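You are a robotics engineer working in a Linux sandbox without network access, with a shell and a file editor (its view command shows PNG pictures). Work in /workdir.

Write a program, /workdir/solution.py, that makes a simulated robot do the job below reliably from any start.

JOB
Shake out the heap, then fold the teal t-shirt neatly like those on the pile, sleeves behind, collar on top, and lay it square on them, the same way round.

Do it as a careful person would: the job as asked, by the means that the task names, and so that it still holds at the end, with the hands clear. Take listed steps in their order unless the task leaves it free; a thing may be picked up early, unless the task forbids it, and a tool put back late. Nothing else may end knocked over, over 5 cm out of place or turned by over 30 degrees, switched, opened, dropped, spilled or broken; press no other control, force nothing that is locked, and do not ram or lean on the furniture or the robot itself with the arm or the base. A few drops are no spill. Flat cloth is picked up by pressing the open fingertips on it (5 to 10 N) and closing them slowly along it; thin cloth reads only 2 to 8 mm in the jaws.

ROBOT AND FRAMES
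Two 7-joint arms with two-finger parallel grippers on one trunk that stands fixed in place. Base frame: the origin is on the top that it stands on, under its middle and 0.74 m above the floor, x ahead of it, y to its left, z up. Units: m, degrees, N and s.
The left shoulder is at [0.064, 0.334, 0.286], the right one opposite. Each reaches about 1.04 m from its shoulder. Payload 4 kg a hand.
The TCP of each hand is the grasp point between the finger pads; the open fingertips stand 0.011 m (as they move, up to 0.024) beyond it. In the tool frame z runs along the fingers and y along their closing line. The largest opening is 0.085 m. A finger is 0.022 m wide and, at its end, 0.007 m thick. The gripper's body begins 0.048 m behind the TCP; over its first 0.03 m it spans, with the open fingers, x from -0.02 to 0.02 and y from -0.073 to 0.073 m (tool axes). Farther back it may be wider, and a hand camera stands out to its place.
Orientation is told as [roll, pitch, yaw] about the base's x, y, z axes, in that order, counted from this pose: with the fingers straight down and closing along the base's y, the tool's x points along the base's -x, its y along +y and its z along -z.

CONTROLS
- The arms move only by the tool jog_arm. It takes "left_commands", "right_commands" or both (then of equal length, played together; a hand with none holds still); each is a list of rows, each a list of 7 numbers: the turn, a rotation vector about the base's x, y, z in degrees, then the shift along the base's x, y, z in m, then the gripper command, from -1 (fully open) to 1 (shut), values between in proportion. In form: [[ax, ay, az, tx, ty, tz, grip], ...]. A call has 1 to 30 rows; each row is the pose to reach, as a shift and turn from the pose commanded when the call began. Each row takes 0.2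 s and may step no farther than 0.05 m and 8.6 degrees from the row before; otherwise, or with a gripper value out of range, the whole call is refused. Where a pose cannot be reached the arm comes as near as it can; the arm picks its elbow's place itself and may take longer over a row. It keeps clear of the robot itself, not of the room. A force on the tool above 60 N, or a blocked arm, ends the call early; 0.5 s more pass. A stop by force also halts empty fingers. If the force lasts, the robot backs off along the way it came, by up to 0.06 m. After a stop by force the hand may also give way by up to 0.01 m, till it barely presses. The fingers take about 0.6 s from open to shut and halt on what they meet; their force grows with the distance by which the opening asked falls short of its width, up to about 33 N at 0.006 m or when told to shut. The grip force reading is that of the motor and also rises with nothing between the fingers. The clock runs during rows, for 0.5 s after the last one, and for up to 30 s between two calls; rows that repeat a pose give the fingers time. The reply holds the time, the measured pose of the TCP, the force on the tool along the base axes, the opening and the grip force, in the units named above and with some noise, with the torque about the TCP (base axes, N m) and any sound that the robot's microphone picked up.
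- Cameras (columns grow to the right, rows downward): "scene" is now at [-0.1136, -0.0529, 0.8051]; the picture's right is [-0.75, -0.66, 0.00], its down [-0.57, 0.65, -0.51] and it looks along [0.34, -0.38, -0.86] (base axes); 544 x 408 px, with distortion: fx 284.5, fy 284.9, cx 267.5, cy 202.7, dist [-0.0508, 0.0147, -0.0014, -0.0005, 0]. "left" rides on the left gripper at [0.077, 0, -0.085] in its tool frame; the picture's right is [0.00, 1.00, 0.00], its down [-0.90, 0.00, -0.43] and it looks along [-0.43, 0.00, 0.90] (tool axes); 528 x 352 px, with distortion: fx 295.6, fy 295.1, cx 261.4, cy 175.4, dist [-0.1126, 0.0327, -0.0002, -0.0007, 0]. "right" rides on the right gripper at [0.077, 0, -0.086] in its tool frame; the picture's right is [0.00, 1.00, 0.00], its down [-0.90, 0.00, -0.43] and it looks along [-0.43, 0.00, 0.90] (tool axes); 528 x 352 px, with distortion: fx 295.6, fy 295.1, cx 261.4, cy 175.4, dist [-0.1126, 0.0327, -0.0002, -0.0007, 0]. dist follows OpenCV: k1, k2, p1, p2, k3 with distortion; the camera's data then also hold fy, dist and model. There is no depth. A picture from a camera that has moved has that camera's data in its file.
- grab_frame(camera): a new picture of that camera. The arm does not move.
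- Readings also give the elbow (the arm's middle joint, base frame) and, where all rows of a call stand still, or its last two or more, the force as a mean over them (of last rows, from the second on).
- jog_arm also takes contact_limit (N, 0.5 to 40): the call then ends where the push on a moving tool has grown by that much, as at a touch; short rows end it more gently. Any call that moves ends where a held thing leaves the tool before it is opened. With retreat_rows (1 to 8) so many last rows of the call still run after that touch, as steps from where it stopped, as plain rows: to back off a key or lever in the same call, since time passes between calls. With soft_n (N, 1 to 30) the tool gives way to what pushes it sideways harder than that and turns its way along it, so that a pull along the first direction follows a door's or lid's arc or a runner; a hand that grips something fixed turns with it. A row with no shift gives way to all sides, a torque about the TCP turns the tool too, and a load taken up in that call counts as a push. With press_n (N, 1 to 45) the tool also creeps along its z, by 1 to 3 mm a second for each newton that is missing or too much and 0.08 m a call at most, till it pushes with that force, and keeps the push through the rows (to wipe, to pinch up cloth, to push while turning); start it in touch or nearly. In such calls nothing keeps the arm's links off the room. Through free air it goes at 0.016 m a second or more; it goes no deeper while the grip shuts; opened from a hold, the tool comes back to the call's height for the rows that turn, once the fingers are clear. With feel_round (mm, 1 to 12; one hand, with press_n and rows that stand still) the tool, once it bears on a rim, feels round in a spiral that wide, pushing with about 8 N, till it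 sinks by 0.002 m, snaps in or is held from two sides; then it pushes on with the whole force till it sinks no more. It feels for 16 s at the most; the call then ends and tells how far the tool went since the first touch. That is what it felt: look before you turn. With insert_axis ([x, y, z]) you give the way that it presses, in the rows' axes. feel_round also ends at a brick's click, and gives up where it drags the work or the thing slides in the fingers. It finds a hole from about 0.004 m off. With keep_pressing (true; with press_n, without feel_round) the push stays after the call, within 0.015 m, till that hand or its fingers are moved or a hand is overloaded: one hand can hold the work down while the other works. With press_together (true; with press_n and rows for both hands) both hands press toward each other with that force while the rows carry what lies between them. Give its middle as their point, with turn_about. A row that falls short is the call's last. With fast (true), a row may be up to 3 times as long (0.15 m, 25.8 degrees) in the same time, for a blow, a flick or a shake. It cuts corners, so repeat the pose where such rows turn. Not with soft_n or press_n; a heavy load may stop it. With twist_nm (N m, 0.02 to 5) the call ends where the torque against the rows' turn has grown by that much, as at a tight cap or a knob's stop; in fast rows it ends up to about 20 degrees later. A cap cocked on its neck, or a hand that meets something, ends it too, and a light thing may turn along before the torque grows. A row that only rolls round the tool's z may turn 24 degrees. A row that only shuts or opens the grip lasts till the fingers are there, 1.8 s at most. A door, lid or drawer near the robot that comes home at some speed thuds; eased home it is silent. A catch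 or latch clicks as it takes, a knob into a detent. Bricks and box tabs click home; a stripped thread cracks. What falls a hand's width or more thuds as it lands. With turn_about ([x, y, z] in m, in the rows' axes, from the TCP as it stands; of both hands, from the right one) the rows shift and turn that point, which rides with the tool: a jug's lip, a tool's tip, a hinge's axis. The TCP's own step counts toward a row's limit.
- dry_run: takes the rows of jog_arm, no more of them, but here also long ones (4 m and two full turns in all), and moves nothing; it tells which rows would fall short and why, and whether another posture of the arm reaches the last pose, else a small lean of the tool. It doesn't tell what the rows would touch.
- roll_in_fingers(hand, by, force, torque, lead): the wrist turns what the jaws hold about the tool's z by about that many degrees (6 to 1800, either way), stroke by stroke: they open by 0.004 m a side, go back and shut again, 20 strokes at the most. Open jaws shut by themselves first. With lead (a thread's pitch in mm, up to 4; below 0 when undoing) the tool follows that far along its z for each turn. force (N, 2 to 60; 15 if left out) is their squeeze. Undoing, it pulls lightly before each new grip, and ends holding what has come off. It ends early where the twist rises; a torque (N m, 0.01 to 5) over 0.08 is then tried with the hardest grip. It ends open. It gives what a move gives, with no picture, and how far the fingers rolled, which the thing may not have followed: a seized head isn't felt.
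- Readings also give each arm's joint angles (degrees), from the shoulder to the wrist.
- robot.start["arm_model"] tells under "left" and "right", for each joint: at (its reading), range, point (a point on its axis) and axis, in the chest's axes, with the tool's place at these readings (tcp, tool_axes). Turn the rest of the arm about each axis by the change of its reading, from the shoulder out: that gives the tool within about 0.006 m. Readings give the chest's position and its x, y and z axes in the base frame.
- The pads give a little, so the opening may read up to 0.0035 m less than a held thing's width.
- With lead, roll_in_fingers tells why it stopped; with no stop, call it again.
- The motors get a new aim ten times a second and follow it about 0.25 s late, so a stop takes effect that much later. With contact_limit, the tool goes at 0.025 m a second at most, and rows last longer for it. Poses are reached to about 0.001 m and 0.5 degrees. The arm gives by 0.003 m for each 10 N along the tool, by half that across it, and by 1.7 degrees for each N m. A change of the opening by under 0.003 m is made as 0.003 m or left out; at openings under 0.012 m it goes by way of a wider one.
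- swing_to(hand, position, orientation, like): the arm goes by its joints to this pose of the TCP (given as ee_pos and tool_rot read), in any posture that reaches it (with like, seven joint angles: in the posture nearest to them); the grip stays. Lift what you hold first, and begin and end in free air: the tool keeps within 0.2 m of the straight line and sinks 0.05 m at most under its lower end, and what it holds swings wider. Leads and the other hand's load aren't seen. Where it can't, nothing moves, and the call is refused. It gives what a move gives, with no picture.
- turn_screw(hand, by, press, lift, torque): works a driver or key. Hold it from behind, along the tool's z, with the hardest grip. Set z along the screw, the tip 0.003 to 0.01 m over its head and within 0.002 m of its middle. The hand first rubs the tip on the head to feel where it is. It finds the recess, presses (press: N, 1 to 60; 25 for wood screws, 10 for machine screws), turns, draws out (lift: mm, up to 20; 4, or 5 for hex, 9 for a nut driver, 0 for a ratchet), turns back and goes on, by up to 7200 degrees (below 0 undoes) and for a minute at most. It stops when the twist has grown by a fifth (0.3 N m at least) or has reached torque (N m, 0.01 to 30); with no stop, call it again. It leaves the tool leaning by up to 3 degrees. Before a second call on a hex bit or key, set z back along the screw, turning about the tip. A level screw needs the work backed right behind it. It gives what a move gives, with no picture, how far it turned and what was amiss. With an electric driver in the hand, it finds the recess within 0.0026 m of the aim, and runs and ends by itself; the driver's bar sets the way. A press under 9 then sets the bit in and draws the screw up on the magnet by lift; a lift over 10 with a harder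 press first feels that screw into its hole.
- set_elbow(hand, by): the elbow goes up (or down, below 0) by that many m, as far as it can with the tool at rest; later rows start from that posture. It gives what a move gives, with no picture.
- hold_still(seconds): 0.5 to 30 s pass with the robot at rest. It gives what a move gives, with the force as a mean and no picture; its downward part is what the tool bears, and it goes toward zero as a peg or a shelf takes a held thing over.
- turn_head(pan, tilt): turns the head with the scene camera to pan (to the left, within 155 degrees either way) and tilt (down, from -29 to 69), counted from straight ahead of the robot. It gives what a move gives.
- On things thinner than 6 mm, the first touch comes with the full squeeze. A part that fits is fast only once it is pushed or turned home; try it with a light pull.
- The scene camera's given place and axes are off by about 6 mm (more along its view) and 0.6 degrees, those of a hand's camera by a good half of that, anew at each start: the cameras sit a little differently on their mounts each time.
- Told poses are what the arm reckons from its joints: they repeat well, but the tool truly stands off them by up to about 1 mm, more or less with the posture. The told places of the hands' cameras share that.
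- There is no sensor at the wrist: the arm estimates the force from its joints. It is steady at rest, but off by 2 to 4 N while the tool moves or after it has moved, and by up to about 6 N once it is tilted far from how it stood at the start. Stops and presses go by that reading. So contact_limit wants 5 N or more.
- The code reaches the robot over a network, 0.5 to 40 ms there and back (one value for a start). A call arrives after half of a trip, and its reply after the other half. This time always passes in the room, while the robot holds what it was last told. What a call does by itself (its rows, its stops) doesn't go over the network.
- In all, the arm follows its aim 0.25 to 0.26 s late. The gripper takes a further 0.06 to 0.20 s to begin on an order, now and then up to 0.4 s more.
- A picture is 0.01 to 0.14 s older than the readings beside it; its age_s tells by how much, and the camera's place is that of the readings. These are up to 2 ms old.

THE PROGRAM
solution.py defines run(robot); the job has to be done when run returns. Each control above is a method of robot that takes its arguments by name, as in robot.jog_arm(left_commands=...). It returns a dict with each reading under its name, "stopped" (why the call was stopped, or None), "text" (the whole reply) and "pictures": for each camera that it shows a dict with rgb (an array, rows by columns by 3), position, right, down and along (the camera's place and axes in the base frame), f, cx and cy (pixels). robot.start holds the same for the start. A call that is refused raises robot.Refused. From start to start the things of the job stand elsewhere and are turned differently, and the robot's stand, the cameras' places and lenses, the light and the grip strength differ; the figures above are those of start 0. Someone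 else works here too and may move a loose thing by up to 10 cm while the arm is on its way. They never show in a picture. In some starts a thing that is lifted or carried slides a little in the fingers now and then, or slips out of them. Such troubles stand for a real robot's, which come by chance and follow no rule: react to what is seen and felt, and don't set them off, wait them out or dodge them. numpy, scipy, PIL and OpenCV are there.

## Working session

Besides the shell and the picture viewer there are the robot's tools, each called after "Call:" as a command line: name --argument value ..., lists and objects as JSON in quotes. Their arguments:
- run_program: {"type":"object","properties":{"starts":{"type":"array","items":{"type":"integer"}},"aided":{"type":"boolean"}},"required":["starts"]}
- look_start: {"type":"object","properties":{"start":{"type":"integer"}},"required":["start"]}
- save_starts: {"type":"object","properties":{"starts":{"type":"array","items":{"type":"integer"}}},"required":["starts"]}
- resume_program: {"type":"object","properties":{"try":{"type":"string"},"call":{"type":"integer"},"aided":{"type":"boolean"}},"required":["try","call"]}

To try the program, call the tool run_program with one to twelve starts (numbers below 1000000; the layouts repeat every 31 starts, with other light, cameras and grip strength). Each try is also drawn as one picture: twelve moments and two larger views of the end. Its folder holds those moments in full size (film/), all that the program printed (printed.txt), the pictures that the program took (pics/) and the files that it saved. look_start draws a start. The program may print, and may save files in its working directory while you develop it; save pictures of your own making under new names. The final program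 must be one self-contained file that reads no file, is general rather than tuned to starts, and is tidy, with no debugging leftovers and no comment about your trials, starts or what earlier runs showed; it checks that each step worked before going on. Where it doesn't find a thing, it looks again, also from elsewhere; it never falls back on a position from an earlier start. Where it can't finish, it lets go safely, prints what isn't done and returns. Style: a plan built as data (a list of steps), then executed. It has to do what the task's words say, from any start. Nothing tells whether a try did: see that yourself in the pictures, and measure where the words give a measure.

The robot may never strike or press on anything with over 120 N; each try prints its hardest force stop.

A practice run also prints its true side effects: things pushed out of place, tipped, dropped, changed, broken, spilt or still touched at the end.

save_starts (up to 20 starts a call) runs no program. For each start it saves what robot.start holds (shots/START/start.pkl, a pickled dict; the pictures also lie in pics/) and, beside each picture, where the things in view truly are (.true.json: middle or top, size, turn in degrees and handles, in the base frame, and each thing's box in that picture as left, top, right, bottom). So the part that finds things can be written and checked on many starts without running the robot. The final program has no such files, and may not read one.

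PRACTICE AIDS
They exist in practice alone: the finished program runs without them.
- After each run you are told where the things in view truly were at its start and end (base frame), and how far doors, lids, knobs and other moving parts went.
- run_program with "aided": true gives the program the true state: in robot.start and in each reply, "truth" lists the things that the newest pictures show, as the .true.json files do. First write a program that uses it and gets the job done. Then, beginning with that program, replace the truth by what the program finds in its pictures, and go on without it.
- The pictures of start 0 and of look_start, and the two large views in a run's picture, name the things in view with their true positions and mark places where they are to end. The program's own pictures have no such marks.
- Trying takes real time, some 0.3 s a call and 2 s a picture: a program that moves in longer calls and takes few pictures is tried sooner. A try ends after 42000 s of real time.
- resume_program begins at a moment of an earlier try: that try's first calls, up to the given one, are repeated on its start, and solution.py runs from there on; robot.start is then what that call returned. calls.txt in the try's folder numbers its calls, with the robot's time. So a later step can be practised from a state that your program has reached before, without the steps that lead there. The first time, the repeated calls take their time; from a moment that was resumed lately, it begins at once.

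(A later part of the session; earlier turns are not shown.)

```bash
cd /workdir/src; cat f_steps.py | head -520
```

```text
# ---------------------------------------------------------------- the steps

STRETCH_FORCE = 5.0
SHAKE = [(0.1, -0.03), (-0.01, 0.005)] * 2 + [(0.0, 0.0)] * 3       # out and up, row by row
MOVED = 0.03
OPEN_AREA = 0.11            # a shirt that covers this much lies open enough to tell its ends
PRINT_AREA = 0.002          # of the print on a folded shirt, at the least
DOT_AREA = 0.0003           # this much of its lower dots shows that the front is up
PRINT_REACH = 0.24          # from the hem to just beyond the lowest dot
BODY = np.arange(0.23, 0.39, 0.02)          # s between the sleeves and the hem
WIDER = 0.014               # the most that the folded shirt may be, before it is lifted, than the pile
DRIFT = 0.005               # a shirt that is carried round comes down so far to the right


def bounds(points, margin):
    """Points round a cloud of points, a margin out from it."""
    ways = heading(np.arange(0, 360, 15))
    return points[(points @ ways.T).argmax(0)] + margin * ways


def collar_points(frame, s):
    """Where to take a shirt by its collar, which lies at s and points along the frame."""
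    return [Corner(frame.at(s, side * COLLAR_HOLD / 2), -heading(frame.angle)) for side in (1, -1)]


def centred(box, outline, print_frame, widest):
    """A folded shirt's box, set midway between its sides at the fold and drawn partway to its print."""
    s, t = box.of(outline)
    left, right = (np.percentile(side * t[s < -box.length / 4], 92) for side in (1, -1))
    box = replace(box, origin=box.at(0.0, (left - right) / 2), width=left + right)
    spare = max(widest - box.width, 0) / 2
    aside = np.clip(0.7 * box.of(print_frame.at(-box.length / 4))[1], -spare, spare)
    turn = np.clip(wrap(print_frame.angle - box.angle) / 2, -6, 6)
    return replace(box, origin=box.at(0.0, aside), angle=box.angle + turn)


class Job:
    """What is known of the scene, and the steps that the plan is made of."""

    def __init__(self, robot):
        self.rig = Rig(robot)
        self.table = self.pile = self.pile_view = None
        self.home = None            # where the pile stood before it was drawn nearer
        self.place = None           # where it has to stand for both hands to reach it
        self.around = None          # points round the shirt, as last seen or laid
        self.front_near = True      # whether its front faced the robot when it last hung by its sleeves
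        self.shaken_lays = {}       # where to lay it once it is shaken out, if it does so or not
        self.flat_lays = {}         # where to lay it for folding, going forward or not
        self.view = None            # the newest view from above
        self.laid = None            # the frame along which it was last laid, from the hem
        self.flat = None            # the shirt's own frame, once it lies flat
        self.outline = None         # its edge, but for what the pile confuses
        self.folded = None          # its box, once it is folded
        self.taut = None            # how much of a hem's width it was last held by
        self.collar = None          # two points to take it by, should it have to be unfolded
        self.stackings = 0          # how often it was laid on the pile since it was folded
        self.on_pile = False        # whether its hem half lies on the pile
        self.deeper = 0.0           # how much farther in to pinch, after a miss

    # ---- looking

    def look(self, points, angle=0.0, height=CLOTH_HEIGHT, shun=None):
        hand = self.rig.stand_over(points, shun)
        middle = (points.min(0) + points.max(0)) / 2
        self.view = TopView(self.rig.picture(hand), Frame(middle, angle), height)
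        return self.view, hand

    def survey(self):
        """Find the table and all teal cloth with the head's camera; gives points round the cloth."""
        rig = self.rig
        pan, tilt = rig.state['head pan, tilt']
        for turn in (None, 0, 50, -50, 100, -100):
            if turn is not None:
                rig.travel({hand: rig.rests(hand)[-1] for hand in HANDS})
                rig.call('turn_head', pan=float(np.clip(pan + turn, -150, 150)), tilt=tilt)
            picture = rig.picture('scene')
            view = TopView(picture, Frame(np.zeros(2), 0.0), 0.02, half=1.0, cell=0.005)
            cloth = np.any([np.zeros_like(view.clear)] + view.pieces(view.teal), 0)
            if view.area(cloth) > 0.025 and norm(np.ptp(view.xy[cloth], axis=0)) > 0.3:
                self.table = self.table or find_table(picture)
                return bounds(view.xy[cloth], 0.04)
        raise Trouble("I can't see the heap and the pile")

    def folded_in(self, view, near, least_print=DOT_AREA):
        """The cells of the folded, printed shirt that lies nearest to a place."""
        found = [whole for whole in view.garments()
                 if view.area(whole & view.printed) > least_print and view.area(whole) < 0.075]
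        if not found:
            raise Trouble("I can't make out a folded shirt")
        return min(found, key=lambda whole: norm(view.xy[whole].mean(0) - near))

    def look_for_folded(self, points, near, angle=0.0, height=0.03, least_print=DOT_AREA):
        """A view of a folded shirt and its cells; if one hand doesn't make it out, the other looks."""
        view, hand = self.look(points, angle, height)
        with suppress(Trouble):
            return view, self.folded_in(view, near, least_print)
        view, _ = self.look(bounds(points, 0.06), angle, height, shun=hand)
        return view, self.folded_in(view, near, least_print)

    def pile_stands(self, view):
        """Whether there is still cloth all over the pile's place."""
        return view.area(view.covered_by(self.pile, -0.02) & view.clear & ~view.cloth) < 0.0045

    def measure_pile(self, near):
        """Find the pile's edges from above and, the first time, its height by touch."""
        view, whole = self.look_for_folded(ring(near, 0.19), near, least_print=PRINT_AREA)
        near = view.xy[whole].mean(0)
        top = self.pile.top if self.pile else self.rig.feel_height(near)
        if top < 0.01:
            raise Trouble("the pile isn't where I saw it", 'find')
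        view = TopView(view.picture, view.frame, 0.7 * top)
        whole = self.folded_in(view, near)
        to_collar = view.xy[whole].mean(0) - view.xy[whole & view.printed].mean(0)
        self.pile = replace(fit_box(view.outline(whole), bearing(to_collar), 20), top=top)
        self.pile_view = TopView(view.picture, self.pile, top, half=0.13)

    def loose_in(self, view):
        """The pieces of cloth that lie off the pile, with the pile's cells if they touch that."""
        pile = view.covered_by(self.pile, 0.012)
        return [part for part in view.pieces(view.cloth) if view.area(part & ~pile) > 0.004]

    def shirt_in(self, view):
        parts = self.loose_in(view)
        if not parts:
            raise Trouble("I can't see the shirt", 'find')
        return parts[0]

    def look_at_shirt(self, angle=0.0, height=CLOTH_HEIGHT):
        """A view of the whole shirt, taken anew from elsewhere if some of its edge is hidden."""
        shun, looks = None, []
        for allowed in (0.04, 0.08, 1):
            view, hand = self.look(self.around, angle, height, shun)
            shirt = self.shirt_in(view)
            loose = shirt & ~view.covered_by(self.pile, 0.012)
            self.around = bounds(view.xy[shirt if self.on_pile else loose], 0.03)
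            rim = view.morph(loose, cv2.MORPH_DILATE, 0.006) & ~view.morph(shirt, cv2.MORPH_DILATE, 0.002)
            looks.append(((~view.clear[rim]).mean(), view, shirt))
            if looks[-1][0] < allowed:
                break
            shun = hand if shun is None else None
        _, view, shirt = min(looks, key=lambda look: look[0])
        outline = view.outline(shirt)
        self.view, self.outline = view, outline[~view.sample(view.covered_by(self.pile, 0.01), outline)]
        return view, shirt

    def front_is_up(self, view, shirt, hem):
        """Whether the print's lower dots show where they can't be the pile's; s runs from the hem."""
        s, t = hem.of(view.xy)
        own = ~view.covered_by(self.pile, 0.03) | (s < PRINT_REACH) & (np.abs(t) < 0.1)
        return view.area(view.lower_print & shirt & own) > DOT_AREA

    def front_is_near(self, hold):
        """Whether the head's camera sees the print on the shirt that hangs by its sleeves."""
        view = TopView(self.rig.picture('scene'), Frame(hold[:2], hold[3]), hold[2] - 0.09, half=0.2)
        return view.area(view.lower_print & (Box(hold[:2], hold[3], 0.12, 0.24).outside(view.xy) < 0)) > DOT_AREA

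    def out(self, side, station):
        """How far the flat shirt's edge lies from its axis."""
        s, t = self.flat.of(self.outline)
        return farthest(side * t, s, station)

    def middles(self, stations):
        """Points midway between the shirt's sides."""
        t = np.array([(self.out(1, s) - self.out(-1, s)) / 2 for s in stations])
        if np.isfinite(t).sum() < 2:
            raise Trouble("I can't make out the shirt's sides", 'unfold')
        return self.flat.at(stations, t)[np.isfinite(t)]

    def align(self, points):
        """Run the shirt's axis through some points, and start it at the collar."""
        s, t = self.flat.of(points)
        slope = np.mean((s - s.mean()) * t) / (s.var() + 0.0005)
        axis = Frame(self.flat.at(s.mean(), t.mean()), self.flat.angle + np.degrees(np.arctan(slope)))
        self.flat = Frame(axis.at(axis.of(self.outline)[0].min()), axis.angle)

    def align_strip(self):
        if self.on_pile:
            self.align(np.vstack([self.middles(np.arange(0.04, 0.11, 0.015))] + [self.laid.origin] * 2))
        else:
            self.align(self.middles(np.arange(0.05, 0.39, 0.02)))

    def sleeve_tips(self):
        """The outermost points near the collar of the shirt as it was laid."""
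        s, t = self.laid.of(self.outline)
        return [Corner(self.outline[np.argmax(side * t + 0.35 * s - (s < s.max() - 0.2))],
                       heading(self.laid.angle - 110 * side)) for side in (1, -1)]

    def hem_corners(self):
        """The left and the right corner of the hem, as seen from outside the shirt."""
        s, t = self.laid.of(self.outline)
        for weight in (1.3, 0.6, 0.2):      # of being low against being far out
            hem = np.array([self.outline[np.argmax(side * t - weight * s - (s > s.min() + 0.12))]
                            for side in (1, -1)])
            if 0.17 < norm(hem[0] - hem[1]) < 0.5:
                return hem
        raise Trouble("the hem doesn't lie out straight", 'shake')

    def hem_at(self, side, least):
        """How far along the shirt one of its hem's corners lies."""
        s, t = self.flat.of(self.outline)
        return s[np.argmax(np.where(side * t > least, s + side * t, -1))]

    def shift_under(self, hand, xy):
        """By about how much the cloth round a point lies otherwise than in the last view."""
        then = self.view
        now = TopView(self.rig.picture(hand), Frame(xy, 0.0), then.height, half=0.1)
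        seen = now.clear & then.sample(then.clear & ~then.covered_by(self.pile, 0.02), now.xy)
        differ = (now.teal != then.sample(then.teal, now.xy)) & seen & ~now.covered_by(self.pile, 0.02)
        return 2 * now.cell * ndimage.distance_transform_edt(differ)[norm(now.xy - xy) < 0.04].max()

    def off_edge(self, xy):
        """A pinch, moved over the cloth if its fingers would straddle the pile's edge."""
        view = self.view
        free = (view.morph(view.cloth, cv2.MORPH_ERODE, 0.01) & (self.pile.outside(view.xy) > 0.045)
                & (norm(view.xy - xy) < 0.06))
        if -0.01 < self.pile.outside(xy) < 0.045 and free.any():
            return min(view.xy[free], key=lambda spot: norm(spot - xy))
        return xy

    def farthest_corners(self, view, shirt):
        """The two corners of a heap that lie farthest apart."""
        off_pile = ~view.covered_by(self.pile, 0.02)
        free = [corner for corner in corners(view.outline(shirt)) if view.sample(off_pile, corner.point)]
        if len(free) < 2:
            free = corners(view.outline(shirt & off_pile))
        if len(free) < 2:
            raise Trouble("I can't see two corners to take the shirt by", 'find')
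        return max(itertools.combinations(free, 2), key=lambda pair: norm(pair[0].point - pair[1].point))

    # ---- handling

    def hold(self):
        """The middle between the hands, the way that they face and their distance."""
        left, right = (self.rig.pose(hand)[:3] for hand in HANDS)
        return np.array([*(left + right) / 2, bearing(left - right) - 90, norm(left - right)])

    def route_on(self, keys):
        """A route that goes on from where the hands are, with the cameras on the same sides."""
        for hand, track in keys.items():
            pose = self.rig.pose(hand)
            turn = 180 * round((pose[3] - track[0].yaw) / 180)
            here = Key(pose[:3], pose[3], lean=pose[4:], freedom='fixed')
            keys[hand] = [here] + [replace(key, yaw=key.yaw + turn) for key in track]
        return solve(keys, self.pile, turns=(0,))

    def stretch(self, lay):
        """Draw the hands apart till the cloth is taut; gives the hold."""
        for attempt in range(4):
            hold = self.hold()
            wider = hold_keys([[*hold[:4], lay.width + 0.1]])
            self.rig.play(self.rig.rows(self.route_on(wider), 1), contact_limit=STRETCH_FORCE)
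            self.check_hold(HANDS, 'drawn taut')
            if self.hold()[4] > 0.93 * lay.width or attempt and self.hold()[4] < hold[4] + 0.012:
                break
        return self.hold()

    def check_hold(self, hands, when):
        if not all(self.rig.holds(hand) for hand in hands):
            raise Trouble(f'the shirt slipped out as it was {when}', 'shake')

    def shake(self, hold, slack):
        rows, frame = {}, Frame(np.zeros(2), hold[3])
        way = np.sign(frame.of(EASIEST - hold[:2])[0]) or 1.0
        for hand, inward in zip(HANDS, (-slack / 2, slack / 2)):
            moves = [lifted(frame.at(way * out, inward), up) for out, up in SHAKE]
            rows[hand] = np.r_[self.rig.pose(hand), 0] + np.pad(moves, ((0, 0), (0, 4)))
        self.rig.arrive(rows, fast=True)
        self.check_hold(HANDS, 'shaken')

    def grasp(self, route, firm=True):
        """Go over a route's pinches, see that the cloth is still there and take it."""
        self.rig.approach(route)
        for hand, keys in route.keys.items():
            if self.shift_under(hand, keys[1].point[:2]) > MOVED:
                raise Trouble('the shirt has been moved', 'find')
        self.rig.pinch(route, firm)

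    def lift_and_shake(self, lay, route, lift_count):
        """Pick the shirt up by two points, draw it taut and shake it; gives the hold."""
        self.grasp(route)
        self.laid, self.collar, self.on_pile, self.around = None, None, False, bounds(lay.edge(), 0.04)
        self.rig.follow(route, 2, lift_count)
        self.rig.raise_elbows()
        hold = self.stretch(lay) if lay.width > COLLAR_HOLD else self.hold()
        for _ in range(1 if hold[4] > 0.25 else 2):
            self.shake(hold, 0.012)
        return hold

    def shake_by(self, corners, *lays):
        """Shake the shirt by two corners, on the way to the easiest of some lays; gives the hold and that lay."""
        grips = np.array([self.off_edge(corner.point + (0.022 + self.deeper) * corner.inward) for corner in corners])
        options = [(lay, *lay.route(order, self.pile, 60)) for lay in lays for order in (grips, grips[::-1])]
        lay, route, count = min(options, key=lambda option: option[0].cost + option[1].cost)
        return self.lift_and_shake(lay, route, count), lay

    def lay_down(self, hold, *lays):
        """Lay the hanging shirt down by the first of some lays that the arms can manage."""
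        for lay in lays:
            route = self.route_on(lay.held_at(hold[4] - 0.008).lay_keys(self.pile, hold))
            if route.cost < 1.5 * TOO_HARD:
                break
        self.around = bounds(lay.edge(), 0.04)
        self.rig.follow(route, 1)
        self.laid = lay.frame

    def run_tracks(self, tracks, firm=True):
        route = solve_either(tracks, self.pile)
        self.grasp(route, firm)
        self.rig.follow(route, 2)

    def push_pile(self, goal):
        route = solve_either([push_track(self.pile, goal)])
        self.rig.approach(route)
        self.rig.follow(route, 1)
        self.pile = replace(self.pile, origin=self.pile.at(self.pile.of(goal.origin)[0]))

    def let_go(self):
        """Put down what the hands hold, open them and raise them clear of the cloth."""
        rig = self.rig
        holding = [hand for hand in HANDS if rig.holds(hand)]
        keys = {}
        for hand in HANDS:
            pose = rig.pose(hand)
            here = Key(pose[:3], pose[3], rig.state[hand + '_width'] + 0.03 * (rig.gap[hand] == 0), pose[4:])
            keys[hand] = [here] * 3 + [replace(here, point=lifted(pose[:2], max(pose[2], HOVER)))]
            if hand in holding:
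                low = replace(here, point=lifted(pose[:2], min(pose[2], 0.1)), gap=0.0)
                keys[hand] = [low] + release_keys(low, 0.035)
        rig.play(rig.rows(self.route_on(keys), 1))
        if holding:
            self.around = ring(np.mean([rig.pose(hand)[:2] for hand in holding], 0), 0.3)

    # ---- steps

    def rest(self):
        if not self.rig.travel({hand: self.rig.rests(hand)[2] for hand in HANDS}):
            raise Trouble("the arms don't get to their rests")

    def calibrate(self):
        points = self.survey()
        for hand in HANDS:
            home = SHOULDER[hand][:2]
            out = points[np.argmin(np.abs(norm(points - home) - 0.4) + 0.5 * norm(points - points.mean(0)))] - home
            self.rig.calibrate(hand, home + np.clip(norm(out), 0.36, 0.44) * unit(out))

    def find(self):
        points = self.survey()
        view, _ = self.look(points, height=0.03)
        if not (self.pile and self.pile_stands(view)):
            near = (self.pile or view.frame).origin
            view, whole = self.look_for_folded(points, near, least_print=PRINT_AREA)
            self.measure_pile(view.xy[whole].mean(0))
        if self.folded and not self.loose_in(view):
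            self.on_pile = True
            raise Trouble('the shirt has come down on the pile', 'top')
        if self.collar:
            self.laid, self.collar, self.on_pile = None, None, False
        self.around = bounds(view.xy[self.shirt_in(view) & ~view.covered_by(self.pile, 0.025)], 0.04)
        self.place = plan_pile_place(self.pile)
        self.flat_lays = plan_flat_lays(self.table, self.pile, self.place)
        self.shaken_lays = {near: self.flat_lays and plan_shaken_lay(self.table, self.pile, self.flat_lays, near)
                            for near in (True, False)}
        if not all(self.shaken_lays.values()):
            raise Trouble('there is no room to spread the shirt')

    def unstack(self):
        place = folded_place(self.pile, self.flat)
        self.run_tracks(carry_tracks(like(self.pile, self.pile), place, self.pile, self.deeper), firm=False)
        self.around, self.on_pile = ring(place.origin, 0.18), False
        self.look_at_shirt(place.angle)
        self.collar = collar_points(place, place.of(self.outline)[0].max() - 0.008)

    def unfold(self):
        """Lift the shirt by its collar and lay it out at full length."""
        lays = [lay.from_collar(shift) for lay in self.flat_lays.values() for shift in (0, 0.06, 0.12)]
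        self.lay_down(*self.shake_by(self.collar, *lays))

    def shake_out(self):
        view, shirt = self.look_at_shirt()
        loose = shirt & ~view.covered_by(self.pile, 0.012)
        if not self.laid and view.area(loose) > OPEN_AREA:
            self.laid = Frame(view.frame.origin, hem_way(view, loose) + 180)
        lay = self.shaken_lays[self.front_near]
        if self.laid:
            hold, _ = self.shake_by(self.sleeve_tips(), replace(lay, drop=SHAKEN_DROP[0]))
        else:
            hold, _ = self.shake_by(self.farthest_corners(view, shirt), lay)
        self.front_near = self.front_is_near(hold)
        self.lay_down(hold, self.shaken_lays[self.front_near], lay)

    def spread(self):
        view, shirt = self.look_at_shirt(self.laid.angle)
        if not self.pile_stands(view):
            raise Trouble('the pile has been moved', 'find')
        hem = self.hem_corners()
        face_up = self.front_is_up(view, shirt, Frame(hem.mean(0), bearing(hem[0] - hem[1]) - 90))
        _, lay, route, count = spreads(hem, face_up, self.flat_lays, self.pile, self.deeper)
        if not lay or route.cost > 3 * TOO_HARD:
            raise Trouble('the hem lies where the hands cannot get at it', 'shake')
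        hold = self.lift_and_shake(lay, route, count)
        self.lay_down(hold, lay)
        self.taut = hold[4] / lay.width
        self.flat, self.laid = lay.frame, Frame(lay.frame.at(lay.run), lay.frame.angle + 180)
        self.on_pile = bool(raised_by(self.pile, lay.frame))

    def measure_flat(self):
        view, shirt = self.look_at_shirt(self.flat.angle)
        way = hem_way(view, shirt & (self.on_pile | ~view.covered_by(self.pile, 0.012)), self.flat.angle, 0.04)
        if abs(way - self.flat.angle) > 20:
            self.laid = Frame(self.laid.origin, way + 180)
            raise Trouble("it wasn't held by its hem", 'shake')
        self.align(self.flat.at(BODY))
        for _ in range(2):
            lower = [self.laid.origin] * 3 if self.on_pile else self.middles(BODY)
            self.align(np.vstack([[find_neck(self.outline, self.flat)] * 3, lower]))
        outs = np.array([[self.out(side, s) for s in (0.06, 0.12, 0.18, 0.25, 0.3, 0.36)] for side in (1, -1)])
        least = np.array([0.11, 0.155, 0.135, 0.135, 0.135, 0.13]) - raised_by(self.pile, self.flat) / 2
        narrow = (outs.mean(0) < least).any() or (outs[:, 1:3] < [0.14, 0.115]).any()
        length = np.mean([self.hem_at(side, 0.1) for side in (1, -1)]) + raised_by(self.pile, self.flat)
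        if length < 0.38 or narrow or abs(self.taut - 1) > 0.11:
            raise Trouble("the shirt doesn't lie flat", 'shake')
        s, t = self.flat.of(view.xy)
        if view.area(view.printed & shirt & (s < 0.22) & (np.abs(t) < 0.1)) > PRINT_AREA / 2:
            raise Trouble('the shirt lies face up', 'shake' if self.on_pile else 'spread')

    def edge(self, side, station, crease):
        """Where a side's edge can be pinched on the table, and the crease to fold it about."""
        out = np.nan_to_num(self.out(side, station), nan=0.13)
        s, t = self.flat.of(self.table.within(self.flat.at(station, side * out), 0.006))
        return s, side * t - self.deeper, crease

    def insets(self, side):
        """How far inside the pile's edge to crease at the sleeve and at the hem.

        The creases open again as the folded shirt hangs, the more so the longer the sleeve lies.
        """
        if self.on_pile:
            return 0.021 if side > 0 else 0.028, 0.018
        more = np.interp(np.nan_to_num(self.out(side, SLEEVE_AT)), (0.19, 0.225), (0, 0.005))
        return 0.015 + more, 0.005 + more

    def fold_side(self, side):
        hem, edges = self.hem_at(side, 0.1), []
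        for s, seen_at, inset in zip((SLEEVE_AT, hem - 0.018), (0.18, hem - 0.038), self.insets(side)):
            crease = self.pile.width / 2 - inset
            wide = self.out(-side, seen_at) - crease            # the other side, if it is folded
            if abs(wide) < 0.035 and not self.on_pile:
                crease -= 0.7 * wide
            edges.append(self.edge(side, s, crease))
        self.run_tracks(side_tracks(self.flat, side, edges, self.pile), firm=False)
        self.collar = collar_points(Frame(self.flat.origin, self.flat.angle + 180), 0.0)
        self.look_at_shirt(self.flat.angle)

    def trim(self):
        """Tuck in what still sticks out beyond the strip's sides."""
        def excess(side, s):
            return np.nan_to_num(self.out(side, s)) - half - ground(self.pile, self.flat.at(s)) / 2

        half = self.pile.width / 2
        for _ in range(2):
            if not self.on_pile:
                self.align(self.middles(BODY))
            most, side, station = max((excess(side, s), side, s)
                                      for side in (1, -1) for s in np.arange(0.04, 0.42, 0.01))
            if most < 0.01:
                return
            edge = self.edge(side, station, half - 0.015)
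            self.run_tracks(side_tracks(self.flat, side, [edge], self.pile), firm=False)
            self.look_at_shirt(self.flat.angle)

    def fold_half(self):
        self.align_strip()
        s, t = self.flat.of(self.outline)
        shoulders = []
        for side in (1, -1):
            edge = np.nan_to_num(self.out(side, 0.05), nan=1)
            out = min(np.clip(edge - 0.014, *SHOULDERS_OUT), edge - 0.004)
            shoulders.append((s[np.abs(t - side * out) < 0.003].min() + self.deeper / 2, side * out))
        self.run_tracks(half_tracks(self.flat, shoulders, self.pile))
        middle = self.pile if self.on_pile else Frame(self.flat.at(FOLDED_AT), self.flat.angle)
        self.around, self.stackings = ring(middle.origin, 0.18), 0
        self.collar = collar_points(middle, self.pile.length / 2)

    def fetch_pile(self):
        """See where the pile stands now, and draw it nearer if one hand can't reach it there."""
        before = self.pile
        self.measure_pile(before.origin)
        if norm(self.pile.origin - before.origin) > MOVED:
            self.place = plan_pile_place(self.pile)
        if abs(self.pile.of(self.place.origin)[0]) > 0.04:
            self.home = self.home or self.pile
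            self.push_pile(self.place)
            self.measure_pile(self.pile.origin)

    def measure_folded(self):
        view, _ = self.look_at_shirt(self.flat.angle, 0.018)
        outline = view.outline(self.folded_in(view, self.flat.at(FOLDED_AT)))
        box = fit_box(outline, self.flat.angle)
        self.collar = collar_points(box, box.length / 2)
        longer, wider = box.length - self.pile.length - LONGER, box.width - self.pile.width
        if not (-0.021 < longer < 0.027 and -0.05 < wider < WIDER):
            raise Trouble("it hasn't come out the size of those on the pile", 'unfold')
        self.folded = centred(box, outline, view.locate(self.pile_view, box)[0], self.pile.width + WIDER)

    def look_at_stack(self):
        """The frame of the shirt on the pile, how unlike the pile's print it is, and the edge round both."""
        pile = self.pile
        self.around, self.on_pile = ring(pile.origin, 0.19), True
        self.collar = collar_points(pile, pile.length / 2)
        view, whole = self.look_for_folded(self.around, pile.origin, pile.angle, pile.top + 0.018)
        return *view.locate(self.pile_view, pile), view.outline(whole)

    def measure_stacked(self):
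        pile, (top, _, outline) = self.pile, self.look_at_stack()
        if pile.outside(outline).max() > 0.06:
            raise Trouble('it hangs over the pile', 'find')
        s, end = pile.of(outline)[0], pile.length / 2
        fold, collar = np.clip(s.min(), -end - 0.008, -end), max(s.max() - 0.01, end + LONGER)
        box = Box(pile.at((fold + collar) / 2), pile.angle, collar - fold, pile.width)
```

```bash
cd /workdir/src; sed -n 520,560p f_steps.py; cat e_routes.py
```

```text
        box = Box(pile.at((fold + collar) / 2), pile.angle, collar - fold, pile.width)
        self.folded = centred(box, outline, top, pile.width + WIDER)

    def stack(self):
        goal = self.pile if self.on_pile else replace(self.pile, origin=self.pile.at(0.0, DRIFT))
        self.run_tracks(carry_tracks(self.folded, goal, self.pile, self.deeper), firm=False)
        self.stackings += 1

    def check_stack(self):
        """A shirt that is off its place is laid down once more; one that is out of shape is folded anew."""
        top, misfit, outline = self.look_at_stack()
        along, aside = self.pile.of(top.at(np.array([0.0, self.pile.length / 2])))
        placing = {"it lies off the pile's edges": abs(aside[0]) / 0.028,
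                   "its collar isn't in the middle": abs(aside[1]) / 0.034,
                   'it lies askew': abs(wrap(top.angle - self.pile.angle)) / 10}
        faults = {**placing, "it isn't smooth": misfit / 0.33,
                  'something sticks out': self.pile.outside(outline).max() / 0.027,
                  'it is too wide': (np.ptp(self.pile.of(outline)[1]) - self.pile.width) / 0.034,
                  'its fold is in the wrong place': abs(along[0] - 0.012) / 0.038}
        worst = max(faults, key=faults.get)
        if max(placing.values()) > 0.85 and self.stackings < 2:
            raise Trouble(worst, 'top')
        if faults[worst] > 1:
            raise Trouble(worst)

    def return_pile(self):
        for _ in range(2):
            if self.home is None or abs(self.pile.of(self.home.origin)[0]) < 0.04:
                return
            self.push_pile(self.home)
            pile = self.pile
            view, whole = self.look_for_folded(ring(pile.origin, 0.19), pile.origin, pile.angle, pile.top)
            self.pile = replace(pile, origin=view.xy[whole].mean(0))


# ---------------------------------------------------------------- routes
# A flat shirt's frame has its origin at the neck, with s running to the hem.
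# That of a folded one has it in the middle, with s running to the collar.

SHIRT_LENGTH = 0.43
HEM_HOLD, SLEEVE_HOLD, COLLAR_HOLD = 0.305, 0.43, 0.128     # between the hands, with the cloth taut
SHAKEN_DROP = 0.39, 0.31                    # how far it hangs from the sleeves, at most and at least
EASIEST = np.array([0.42, 0.0])             # the middle of what both hands reach
PINCH_GAP = 0.045
TIP_HEIGHT, LAID_HEIGHT = 0.03, 0.037       # of the TCP, as it is about to pinch and to let go
SLEEVE_AT = 0.11                            # s at which a sleeve is taken
SHOULDERS_OUT = 0.057, 0.067                # t at which a shoulder is taken, least and most
LONGER = 0.014                              # the folded shirt, collar and all, than the pile looks
FOLD_TAKES = 0.018, 0.029                   # of the upper half's length, going to the robot and from it
CARRY_OUT = 0.06                            # t at which the folded shirt is taken
CARRY_SCOOP = 9                             # the wrists lean back to get one finger under its fold
LANDING_LEANS = (30, 20), (30, 20), (25, 20), (20, 10), (15, 0)     # back and apart, as they lay it down


def ground(pile, xy, margin=0.0):
    return pile.top if np.min(pile.outside(xy)) < margin else 0.0


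def fingertips(xy, yaw, gap):
    return Frame(xy, yaw).at(0.0, np.array([-1, 1]) * (gap / 2 + 0.004))


def beside(pile, xy, inward, gap):
    """A pinch, moved along its closing line till both fingertips come down beside the pile."""
    for shift in sorted(np.arange(-0.021, 0.045, 0.003), key=abs):
        if (pile.outside(fingertips(xy + shift * inward, bearing(inward) + 90, gap)) > 0.015).all():
            return xy + shift * inward
    return xy


def pinch_keys(pile, xy, yaw, gap=PINCH_GAP, slack=0.0, thickness=0.0, slide=(0.0, 0.0)):
    low = ground(pile, fingertips(xy, yaw, gap), 0.012) + thickness + TIP_HEIGHT
    return [Key(point, yaw, gap, freedom='pinch', slack=slack, slide=np.array(slide))
            for point in (lifted(xy + slide, max(HOVER, low + 0.12)), lifted(xy, low))]


def release_keys(last, gap, away=(0.0, 0.0)):
    """Open the fingers, sweep the cloth's edge flat with them and rise."""
    opened = replace(last, gap=gap)
    return [opened] + [replace(opened, point=last.point + lifted(away, z))
                       for z in (0.0, HOVER - TIP_HEIGHT)]


def hold_keys(holds, step=0.045):
    """Keys for both hands from rows of middle x, y, z, the way faced and the hands' distance."""
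    keys = {hand: [] for hand in HANDS}
    for *middle, facing, distance in holds:
        for hand, side in zip(HANDS, (0.5, -0.5)):
            point = middle + lifted(side * distance * heading(facing + 90), 0.0)
            keys[hand].append(Key(point, facing + 90, step=step))
    return keys


def blend(start, goal):
    """Holds that lead from one to another in short strides, turning the short way."""
    change = np.array(goal, float) - start
    change[3] = wrap(change[3])
    count = int(max(norm(change[:3]) / 0.16, abs(change[3]) / 40)) + 1
    return [start + change * (i + 1) / count for i in range(count)]


def within_reach(hold, least=0.335, most=0.9):
    """A hold, moved till it is neither close to a shoulder nor far from one."""
    hold = np.array(hold)
    for hand, (key,) in hold_keys([hold]).items():
        out = key.point[:2] - SHOULDER[hand][:2]
        hold[:2] += max(least - norm(out), 0) * unit(out)
    for shoulder in SHOULDER.values():
        out = hold[:2] - shoulder[:2]
        hold[:2] -= max(norm(out) - most, 0) * unit(out)
    return hold


def joined(*parts):
    return {hand: [key for part in parts for key in part[hand]] for hand in parts[0]}


def arch_keys(first, goal, rise, lean, sweep=0.03):
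    """Carry an edge over in an arch from a key, and let it go with the wrist leaning ahead."""
    start, keys = first.point + lifted(first.slide, 0.0), []
    way = goal + TIP_HEIGHT * UP - start
    ahead = unit(way[:2])
    for share, up in ((0.08, 0.45), (0.3, 0.88), (0.55, 1.0), (0.82, 0.62), (1, 0)):
        point = start + way * [share, share, np.sqrt(share)] + up * rise * UP
        keys.append(Key(point, first.yaw, lean=share * lean * ahead, step=0.03, sense=1 - 2 * share))
    return keys + release_keys(keys[-1], 0.022, sweep * ahead)


@dataclass
class Lay:
    """Laying a hanging shirt down along a frame, from where its low end first touches."""
    frame: Frame
    forward: bool       # whether the hands move the way that they face
    drop: float         # how far the shirt hangs down
    run: float          # how far the hands travel
    width: float        # between the hands
    narrowed: float     # the most of that at the end
    low: float          # the height at which they let go
    cost: float = 0.0

    def facing(self):
        return self.frame.angle + (0 if self.forward else 180)

    def edge(self):
        return self.frame.at(*mirrored(FLAT_EDGE * [self.run / SHIRT_LENGTH, 1]).T)

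    def lay_keys(self, pile, hold=None):
        first = [*self.frame.at(0.0), self.drop + 0.04, self.facing(), self.width]
        *way, first = [first] if hold is None else blend(hold, first)
        holds, facing = [within_reach(between) for between in way] + [first], first[3]
        for share in (0, 0.25, 0.5, 0.77, 1):
            height = (self.drop + 0.01) * (1 - share) + self.low * share ** 3
            width = self.width - max(self.width - self.narrowed, 0) * share ** 3
            holds.append([*self.frame.at(min(share * max(self.run, self.drop - 0.02), self.run)),
                          height, facing, width])
        keys = hold_keys(holds, 0.04)
        ahead = heading(self.frame.angle)
        for track in keys.values():
            for key in track:
                key.point[2] = max(key.point[2], ground(pile, key.point[:2], 0.025) + LAID_HEIGHT)
            track[-2].lean, track[-1].lean = 15 * ahead, 30 * ahead
            track += release_keys(track[-1], 0.03, 0.025 * ahead)
        return keys

    def route(self, grips, pile, slack):
        """The whole way from two pinches (the left hand's first) on, and how many of its keys are the lift."""
        line = grips[0] - grips[1]
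        raised = np.array([*np.mean(grips, 0), 0.15, bearing(line) - 90, norm(line)])
        lift = blend(raised, [*self.frame.at(0.13), self.drop + 0.045, self.facing(), norm(line)])
        pinches = {hand: pinch_keys(pile, xy, bearing(line), slack=slack) for hand, xy in zip(HANDS, grips)}
        rising = {hand: [replace(key, slack=0.7 * slack)] for hand, (key,) in hold_keys([raised]).items()}
        keys = joined(pinches, rising, hold_keys(lift))
        return solve(joined(keys, self.lay_keys(pile, lift[-1])), pile), len(keys['left'])

    def held_at(self, width):
        """The lay at the hands' true distance: by sleeves that are still tucked in, the shirt hangs longer."""
        drop = np.interp(width, (0.32, 0.39), SHAKEN_DROP) if self.width == SLEEVE_HOLD else self.drop
        return replace(self, width=width, drop=drop)

    def from_collar(self, shift):
        """The lay that puts the shirt so much farther on, held by its collar instead of its hem."""
        frame = Frame(self.frame.at(self.run + shift), self.frame.angle + 180)
        return Lay(frame, not self.forward, self.drop - 0.01, self.run - 0.03, COLLAR_HOLD, np.inf,
                   self.low, self.cost + 150 * shift)


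def raised_by(pile, flat):
    """How high the hem half of a flat shirt lies."""
    return ground(pile, flat.at(0.28))


def side_tracks(flat, side, edges, pile):
    """Fold a side onto the back by one or two points of its edge: rows of s, t and the crease's t."""
    tracks, gap, inward = [], 0.042, heading(flat.angle - 90 * side)
    step = raised_by(pile, flat)
    pull = (0.005 + step / 3) * (len(edges) - 1)
    for (s, out, crease), apart in zip(edges, (-pull, pull)):
        start = beside(pile, flat.at(s, side * (out - 0.005)), inward, gap)
        flap = max(side * flat.of(start)[1] - crease - gap / 2, 0)
        way = max(2 * flap + gap / 2, out - crease)
        goal = start + way * inward + apart * heading(flat.angle)
        level = np.interp(pile.outside(goal), (0.01, 0.08), (step, 0))
        keys = pinch_keys(pile, start, flat.angle, gap, slide=gap / 2 * inward)
        tracks.append(keys + arch_keys(keys[-1], lifted(goal, level + 0.015), min(0.05, 0.7 * way), 35))
    return tracks


def half_tracks(flat, shoulders, pile):
    """Fold the collar half onto the hem half by the shoulders, given as (s, t).

    If the hem half lies on the pile, it is first drawn back till the fold meets the pile's edge.
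    """
    tracks, step = [], raised_by(pile, flat)
    fold = pile.length + LONGER + np.interp(heading(flat.angle)[0], (-0.5, 0.5), FOLD_TAKES)
    for s, t in shoulders:
        grip = s + 0.014
        keys = pinch_keys(pile, flat.at(grip, t), flat.angle + 90)
        goal, rise = flat.at(2 * fold - grip, t), 0.09
        if step:
            free = pile.length - grip - 0.003
            yaw = keys[0].yaw + wrap(pile.angle - flat.angle)
            back, up = (free + 0.042) * heading(55)
            keys += [Key(lifted(flat.at(grip + 0.02, t), step + 0.12), yaw, step=0.03),
                     Key(lifted(pile.at(-pile.length / 2 - back, t), step + TIP_HEIGHT + up), yaw, step=0.02)]
            goal, rise = pile.at(free + 0.004 - pile.length / 2, t), 0.03
        tracks.append(keys + arch_keys(keys[-1], lifted(goal, step + 0.022), rise, 0, sweep=0.035))
    return tracks


def like(pile, frame):
    """The box of a shirt that is folded like those on the pile."""
    return Box(frame.origin, frame.angle, pile.length + LONGER, pile.width)


def folded_place(pile, flat):
    return like(pile, Frame(flat.at(FOLDED_AT), flat.angle))


def carry_tracks(folded, goal, pile, deeper=0.0):
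    """Lift the folded shirt by its fold and draw it over a box, collar end first."""
    out, inset, length = min(CARRY_OUT, folded.width / 2 - 0.018), 0.02 + deeper, folded.length
    grip, top, apart = inset - length / 2, length + pile.top + 0.035, 2 * out + 0.006
    first, last = length / 2 - 0.035, inset + 0.014 - length / 2
    holds = [np.array([*folded.at(grip + share * length), z, folded.angle, apart])
             for share, z in ((0.05, ground(pile, folded.origin) + 0.45 * length), (0.3, top))]
    across = blend(holds[-1], [*goal.at(first), top - 0.012, goal.angle, apart])
    holds += [within_reach(hold) for hold in across[:-1]] + across[-1:]
    for s, z in ((first - 0.012, length - 0.01), (0.002, 0.64 * length), (last + 0.03, 0.08), (last, 0.042)):
        holds.append([*goal.at(s), goal.top + z, holds[-1][3], apart])
    tracks, back = [], -heading(goal.angle)
    for track, side in zip(hold_keys(holds, 0.03).values(), (1, -1)):
        keys = pinch_keys(pile, folded.at(grip, side * out), folded.angle + 90, 0.055, thickness=0.012)
        for key in keys:
            key.lean = -CARRY_SCOOP * heading(folded.angle)
        for key, (lean, splay) in zip(track[-5:], LANDING_LEANS):
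            key.lean, key.stiff = lean * back + splay * side * heading(goal.angle + 90), 0.022
        tracks.append(keys + track + release_keys(track[-1], 0.03, 0.035 * back))
    return tracks


def push_track(pile, goal):
    """Slide the pile along its length to a goal, with the open fingertips behind its lowest shirt."""
    way = np.sign(pile.of(goal.origin)[0])
    start, end = (box.at(-way * (box.length / 2 + room)) for box, room in ((pile, 0.035), (goal, 0.004)))
    behind = -way * heading(pile.angle)
    points = ([lifted(start + 0.02 * behind, HOVER)] + list(lifted(np.linspace(start, end, 4), 0.021))
              + [lifted(end + 0.02 * behind, 0.021), lifted(end + 0.05 * behind, HOVER)])
    return [Key(point, pile.angle, FULL_GAP, 25 * behind, 'pinch', step=0.025) for point in points]


# ---------------------------------------------------------------- where to do it

def mirrored(points):
    return np.array([(s, side * t) for s, t in points for side in (1, -1)])


NECK_AT = 0.035                             # from where the hands start to lay the shirt
FLAT_EDGE = np.array([(0, 0.055), (0.04, 0.13), (0.11, 0.215), (0.17, 0.2), (0.22, 0.16),
                      (0.29, 0.16), (0.36, 0.16), (0.42, 0.16)]) + [NECK_AT, 0]
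FLAT_GRIPS = mirrored([(0.03, 0.07), (0.11, 0.215), (0.4, 0.15), (0.48, 0.07)]) + [NECK_AT, 0]
FOLDED_AT = 0.38                            # s of the middle of the folded shirt
FOLDED_EDGE = mirrored([(-0.115, 0.095), (0, 0.095), (0.115, 0.095), (0.115, 0)]) + [NECK_AT + FOLDED_AT, 0]
SHAKEN_RUN, SHAKEN_END = 0.29, 0.34         # the hands' way, and their distance at its end
DRAPED_RUN, DRAPED_END = 0.41, 0.28         # the same, laying it flat over the pile
HEM_BEYOND = 0.04, 0.025                    # how far past the pile's end they go then
SHAKEN_EDGE = np.array([(0.0, 0.15), (0.04, 0.16), (0.12, 0.16), (0.2, 0.16), (SHAKEN_RUN, 0.17)])
SHAKEN_HEM = mirrored([(0.042, 0.152)])


class Places:
    """Frames all over the table, in rows that follow the pile, with what speaks against each."""

    def __init__(self, table, pile, edge, grips, forward, turn):
        ticks = np.arange(-45, 46) * 0.02
        origins = pile.at(ticks[:, None], ticks[None, :]).reshape(-1, 2)
        origins = origins[(table.outside(origins) < 0.02) & (origins[:, 0] > 0) & (norm(origins) < 0.8)]
        angles = wrap(pile.angle + np.arange(0, 360, 10))
        self.origins = np.repeat(origins, len(angles), 0)
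        self.angles = np.tile(angles, len(origins))
        middle = Frame(self.origins, self.angles).at(edge[:, 0].mean())
        askew = np.abs(wrap(self.angles + (0 if forward else 180) - 0.5 * bearing(middle)))
        keep = (askew < turn) & (table.outside(middle) < -0.1) & (middle[:, 0] > 0.1)
        self.origins, self.angles = self.origins[keep], self.angles[keep]
        self.cloth, held = self.points(mirrored(np.vstack([edge, edge[1::2] / [1, 3]]))), self.points(grips)
        reach = np.stack([norm(held - SHOULDER[hand][:2]) for hand in HANDS])
        s, t = Frame(self.origins[:, None], self.angles[:, None]).of(POSTS[:, :2])
        beside = np.max([np.abs(t) - np.interp(s, *edge.T), edge[0, 0] - s, s - edge[-1, 0]], 0)
        self.cost = ((askew[keep] / 70) ** 2 + (norm(middle[keep] - EASIEST) / 0.3) ** 2
                     + ramp(table.outside(self.cloth), -0.04, 0.04).sum(-1)
                     + 2 * ramp(beside - POSTS[:, 2], 0.05, -0.01).sum(-1)
                     + (ramp(reach, 0.3, 0.13) + ramp(reach, 0.55, 0.75)).min(0).sum(-1)
                     + 0.3 * ramp(reach, 0.6, 0.95).max(0).sum(-1)
                     + ramp(norm(held[..., None, :] - POSTS[:, :2]) - POSTS[:, 2], 0.13, 0.05).sum((-1, -2)))

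    def points(self, local):
        return Frame(self.origins[:, None], self.angles[:, None]).at(*local.T)

    def best(self, count, apart):
        """Some of the cheapest frames that aren't much alike, with their costs."""
        cost, found = self.cost.copy(), []
        while len(found) < count and np.isfinite(cost).any():
            i = cost.argmin()
            found.append((Frame(self.origins[i], self.angles[i]), cost[i]))
            cost[(norm(self.origins - self.origins[i]) < apart)
                 & (np.abs(wrap(self.angles - self.angles[i])) < 15)] = np.inf
        return found


def cheapest(candidates, cost_of):
    """The candidate with the least sum of its given and its worked out cost."""
    best, least = None, np.inf
    for candidate, cost in candidates:
        if cost + 2.5 < least:
            cost += cost_of(candidate, least - cost)
            if cost < least:
                best, least = candidate, cost
    return best, least


def plan_pile_place(pile):
    """Where both hands reach the pile: as it stands, or else drawn nearer along its length."""
    def effort(place, _):
        landing = [track[-8:] for track in carry_tracks(like(pile, place), place, place)]
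        pushes = [] if place is pile else [push_track(pile, place), push_track(place, pile)]
        return 2 * solve_either(landing, place).cost + sum(solve_either([push]).cost for push in pushes)
    nearer = [(replace(pile, origin=pile.at(-way)), 2 + 25 * way) for way in np.arange(0.1, 0.36, 0.05)]
    return cheapest([(pile, 0.0)] + nearer, effort)[0]


def frames_over_pile(table, pile):
    """Frames that put the hem half square on the pile and its corners just beyond, with their costs."""
    frames = []
    for beyond, aside, turn in itertools.product(HEM_BEYOND, (0.0, 0.008, -0.008), (0, -3, 3, -6, 6)):
        middle = Frame(pile.at(0.0, aside), pile.angle + turn)
        frame = Frame(middle.at(pile.length / 2 + beyond - DRAPED_RUN), middle.angle)
        tips = frame.at(*mirrored([(NECK_AT + SLEEVE_AT, 0.2), (DRAPED_RUN - 0.01, 0.14)]).T)
        frames.append((frame, 8 + 2 * HEM_BEYOND.index(beyond) + (aside / 0.008) ** 2 + (turn / 4) ** 2
                       + (np.maximum(table.outside(tips) / 0.015 + 0.7, 0) ** 2).sum()))
    return sorted(frames, key=lambda pair: pair[1])[:10]


def plan_flat_lay(table, pile, place, forward):
    """Where to fold: clear of the pile if there is room, else with the hem half square on it."""
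    def lay_at(frame):
        if raised_by(pile, frame):
            return Lay(frame, forward, SHIRT_LENGTH, DRAPED_RUN, HEM_HOLD, DRAPED_END, LAID_HEIGHT)
        return Lay(frame, forward, SHIRT_LENGTH, SHIRT_LENGTH, HEM_HOLD, np.inf, LAID_HEIGHT)

    def effort(frame, enough):
        lay, flat = lay_at(frame), Frame(frame.at(NECK_AT), frame.angle)
        cost = solve(lay.lay_keys(pile), pile).cost
        edges = [(SLEEVE_AT, 0.21, 0.08), (lay.run - 0.025, 0.155, 0.09)]
        later = [(half_tracks(flat, mirrored([(0.005, SHOULDERS_OUT[0])]), pile), pile)]
        later += [(side_tracks(flat, side, edges, pile), pile) for side in (1, -1)]
        if not raised_by(pile, flat):
            later.append((carry_tracks(folded_place(pile, flat), place, place), place))
        for tracks, obstacle in later:
            if cost < enough:
                cost += 0.5 * min(solve_either(tracks, obstacle).cost, 10 * TOO_HARD)
        return cost

    places = Places(table, pile, FLAT_EDGE, FLAT_GRIPS, forward, 85)
    places.cost += (ramp(pile.outside(places.cloth).min(-1), 0.05, 0.02)
                    + ramp(place.outside(places.points(FOLDED_EDGE)).min(-1), 0.07, 0.04)
                    + ramp(table.outside(places.points(FOLDED_EDGE)).max(-1), -0.03, 0.01)
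                    + ramp(np.abs(wrap(places.angles - pile.angle)), 110, 135))
    frame, cost = cheapest(places.best(8, 0.03), effort)
    if forward and cost > 2 * TOO_HARD:
        frame, cost = min((frame, cost), cheapest(frames_over_pile(table, pile), effort), key=lambda pair: pair[1])
    return frame and replace(lay_at(frame), cost=cost)


def plan_flat_lays(table, pile, place):
    """The best flat lay going forward and going back, unless one is far worse than the other."""
    lays = [lay for forward in (True, False) if (lay := plan_flat_lay(table, pile, place, forward))]
    return {lay.forward: lay for lay in lays if all(lay.cost < other.cost + 4 * TOO_HARD for other in lays)}


def spreads(hem, face_up, flat_lays, pile, deeper=0.0):
    """The best way to take a hem by its corners and lay the shirt face down: cost, lay, route, count.

    The corners are the left and the right one as seen from outside the shirt.
    """
    across = unit(hem[0] - hem[1])
    options, homes = [], np.array([SHOULDER[hand][:2] for hand in HANDS])
    for order in sorted(([0, 1], [1, 0]), key=lambda order: (norm(hem[order] - homes) ** 2).sum()):
        lay = flat_lays.get(face_up == (order[0] == 0))
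        if lay and all(lay.cost < option[0] for option in options):
            grips = hem + (0.005 + deeper) * heading(bearing(across) - 90) + np.outer([-0.022, 0.022], across)
            route, count = lay.route(grips[order], pile, 20)
            options.append((route.cost + lay.cost, lay, route, count))
    return min(options, key=lambda option: option[0], default=(np.inf, None, None, 0))


def plan_shaken_lay(table, pile, flat_lays, front_near):
    """Where to lay the shaken shirt so that its hem can be taken, given the way round that it hangs.

    Face down is better: a shirt that needn't be turned over spreads out more fully.
    """
    candidates = []
    for forward in (True, False):
        places = Places(table, pile, SHAKEN_EDGE, SHAKEN_HEM, forward, 110)
        hem = places.points(mirrored([(0.04, 0.16), (0.04, 0.08), (0.04, 0.0)])[:-1])
        ends = places.points(mirrored([(SHAKEN_RUN, SHAKEN_END / 2)])[::1 if forward else -1])
        reach = norm(ends - np.array([SHOULDER[hand][:2] for hand in HANDS]))
        places.cost += (ramp(pile.outside(hem), 0.09, 0.045).sum(-1)
                        + ramp(table.outside(hem), -0.06, 0.0).sum(-1)
                        + 0.4 * (pile.outside(places.cloth) < 0.04).sum(-1)
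                        + 2 * (ramp(reach, 0.3, 0.13) + ramp(reach, 0.6, 0.8)).sum(-1))
        candidates += [(Lay(frame, forward, SHAKEN_DROP[1], SHAKEN_RUN, SLEEVE_HOLD, SHAKEN_END, 0.06), cost)
                       for frame, cost in places.best(14, 0.1)]
    least = min(lay.cost for lay in flat_lays.values())

    def effort(lay, enough):
        face_up = lay.forward == front_near
        cost = solve(lay.lay_keys(pile), pile).cost + 9 * face_up
        if cost < enough:
            cost += spreads(lay.frame.at(*SHAKEN_HEM.T), face_up, flat_lays, pile)[0] - least
        return cost

    lay, cost = cheapest(sorted(candidates, key=lambda pair: pair[1]), effort)
    return lay and replace(lay, cost=cost)
```

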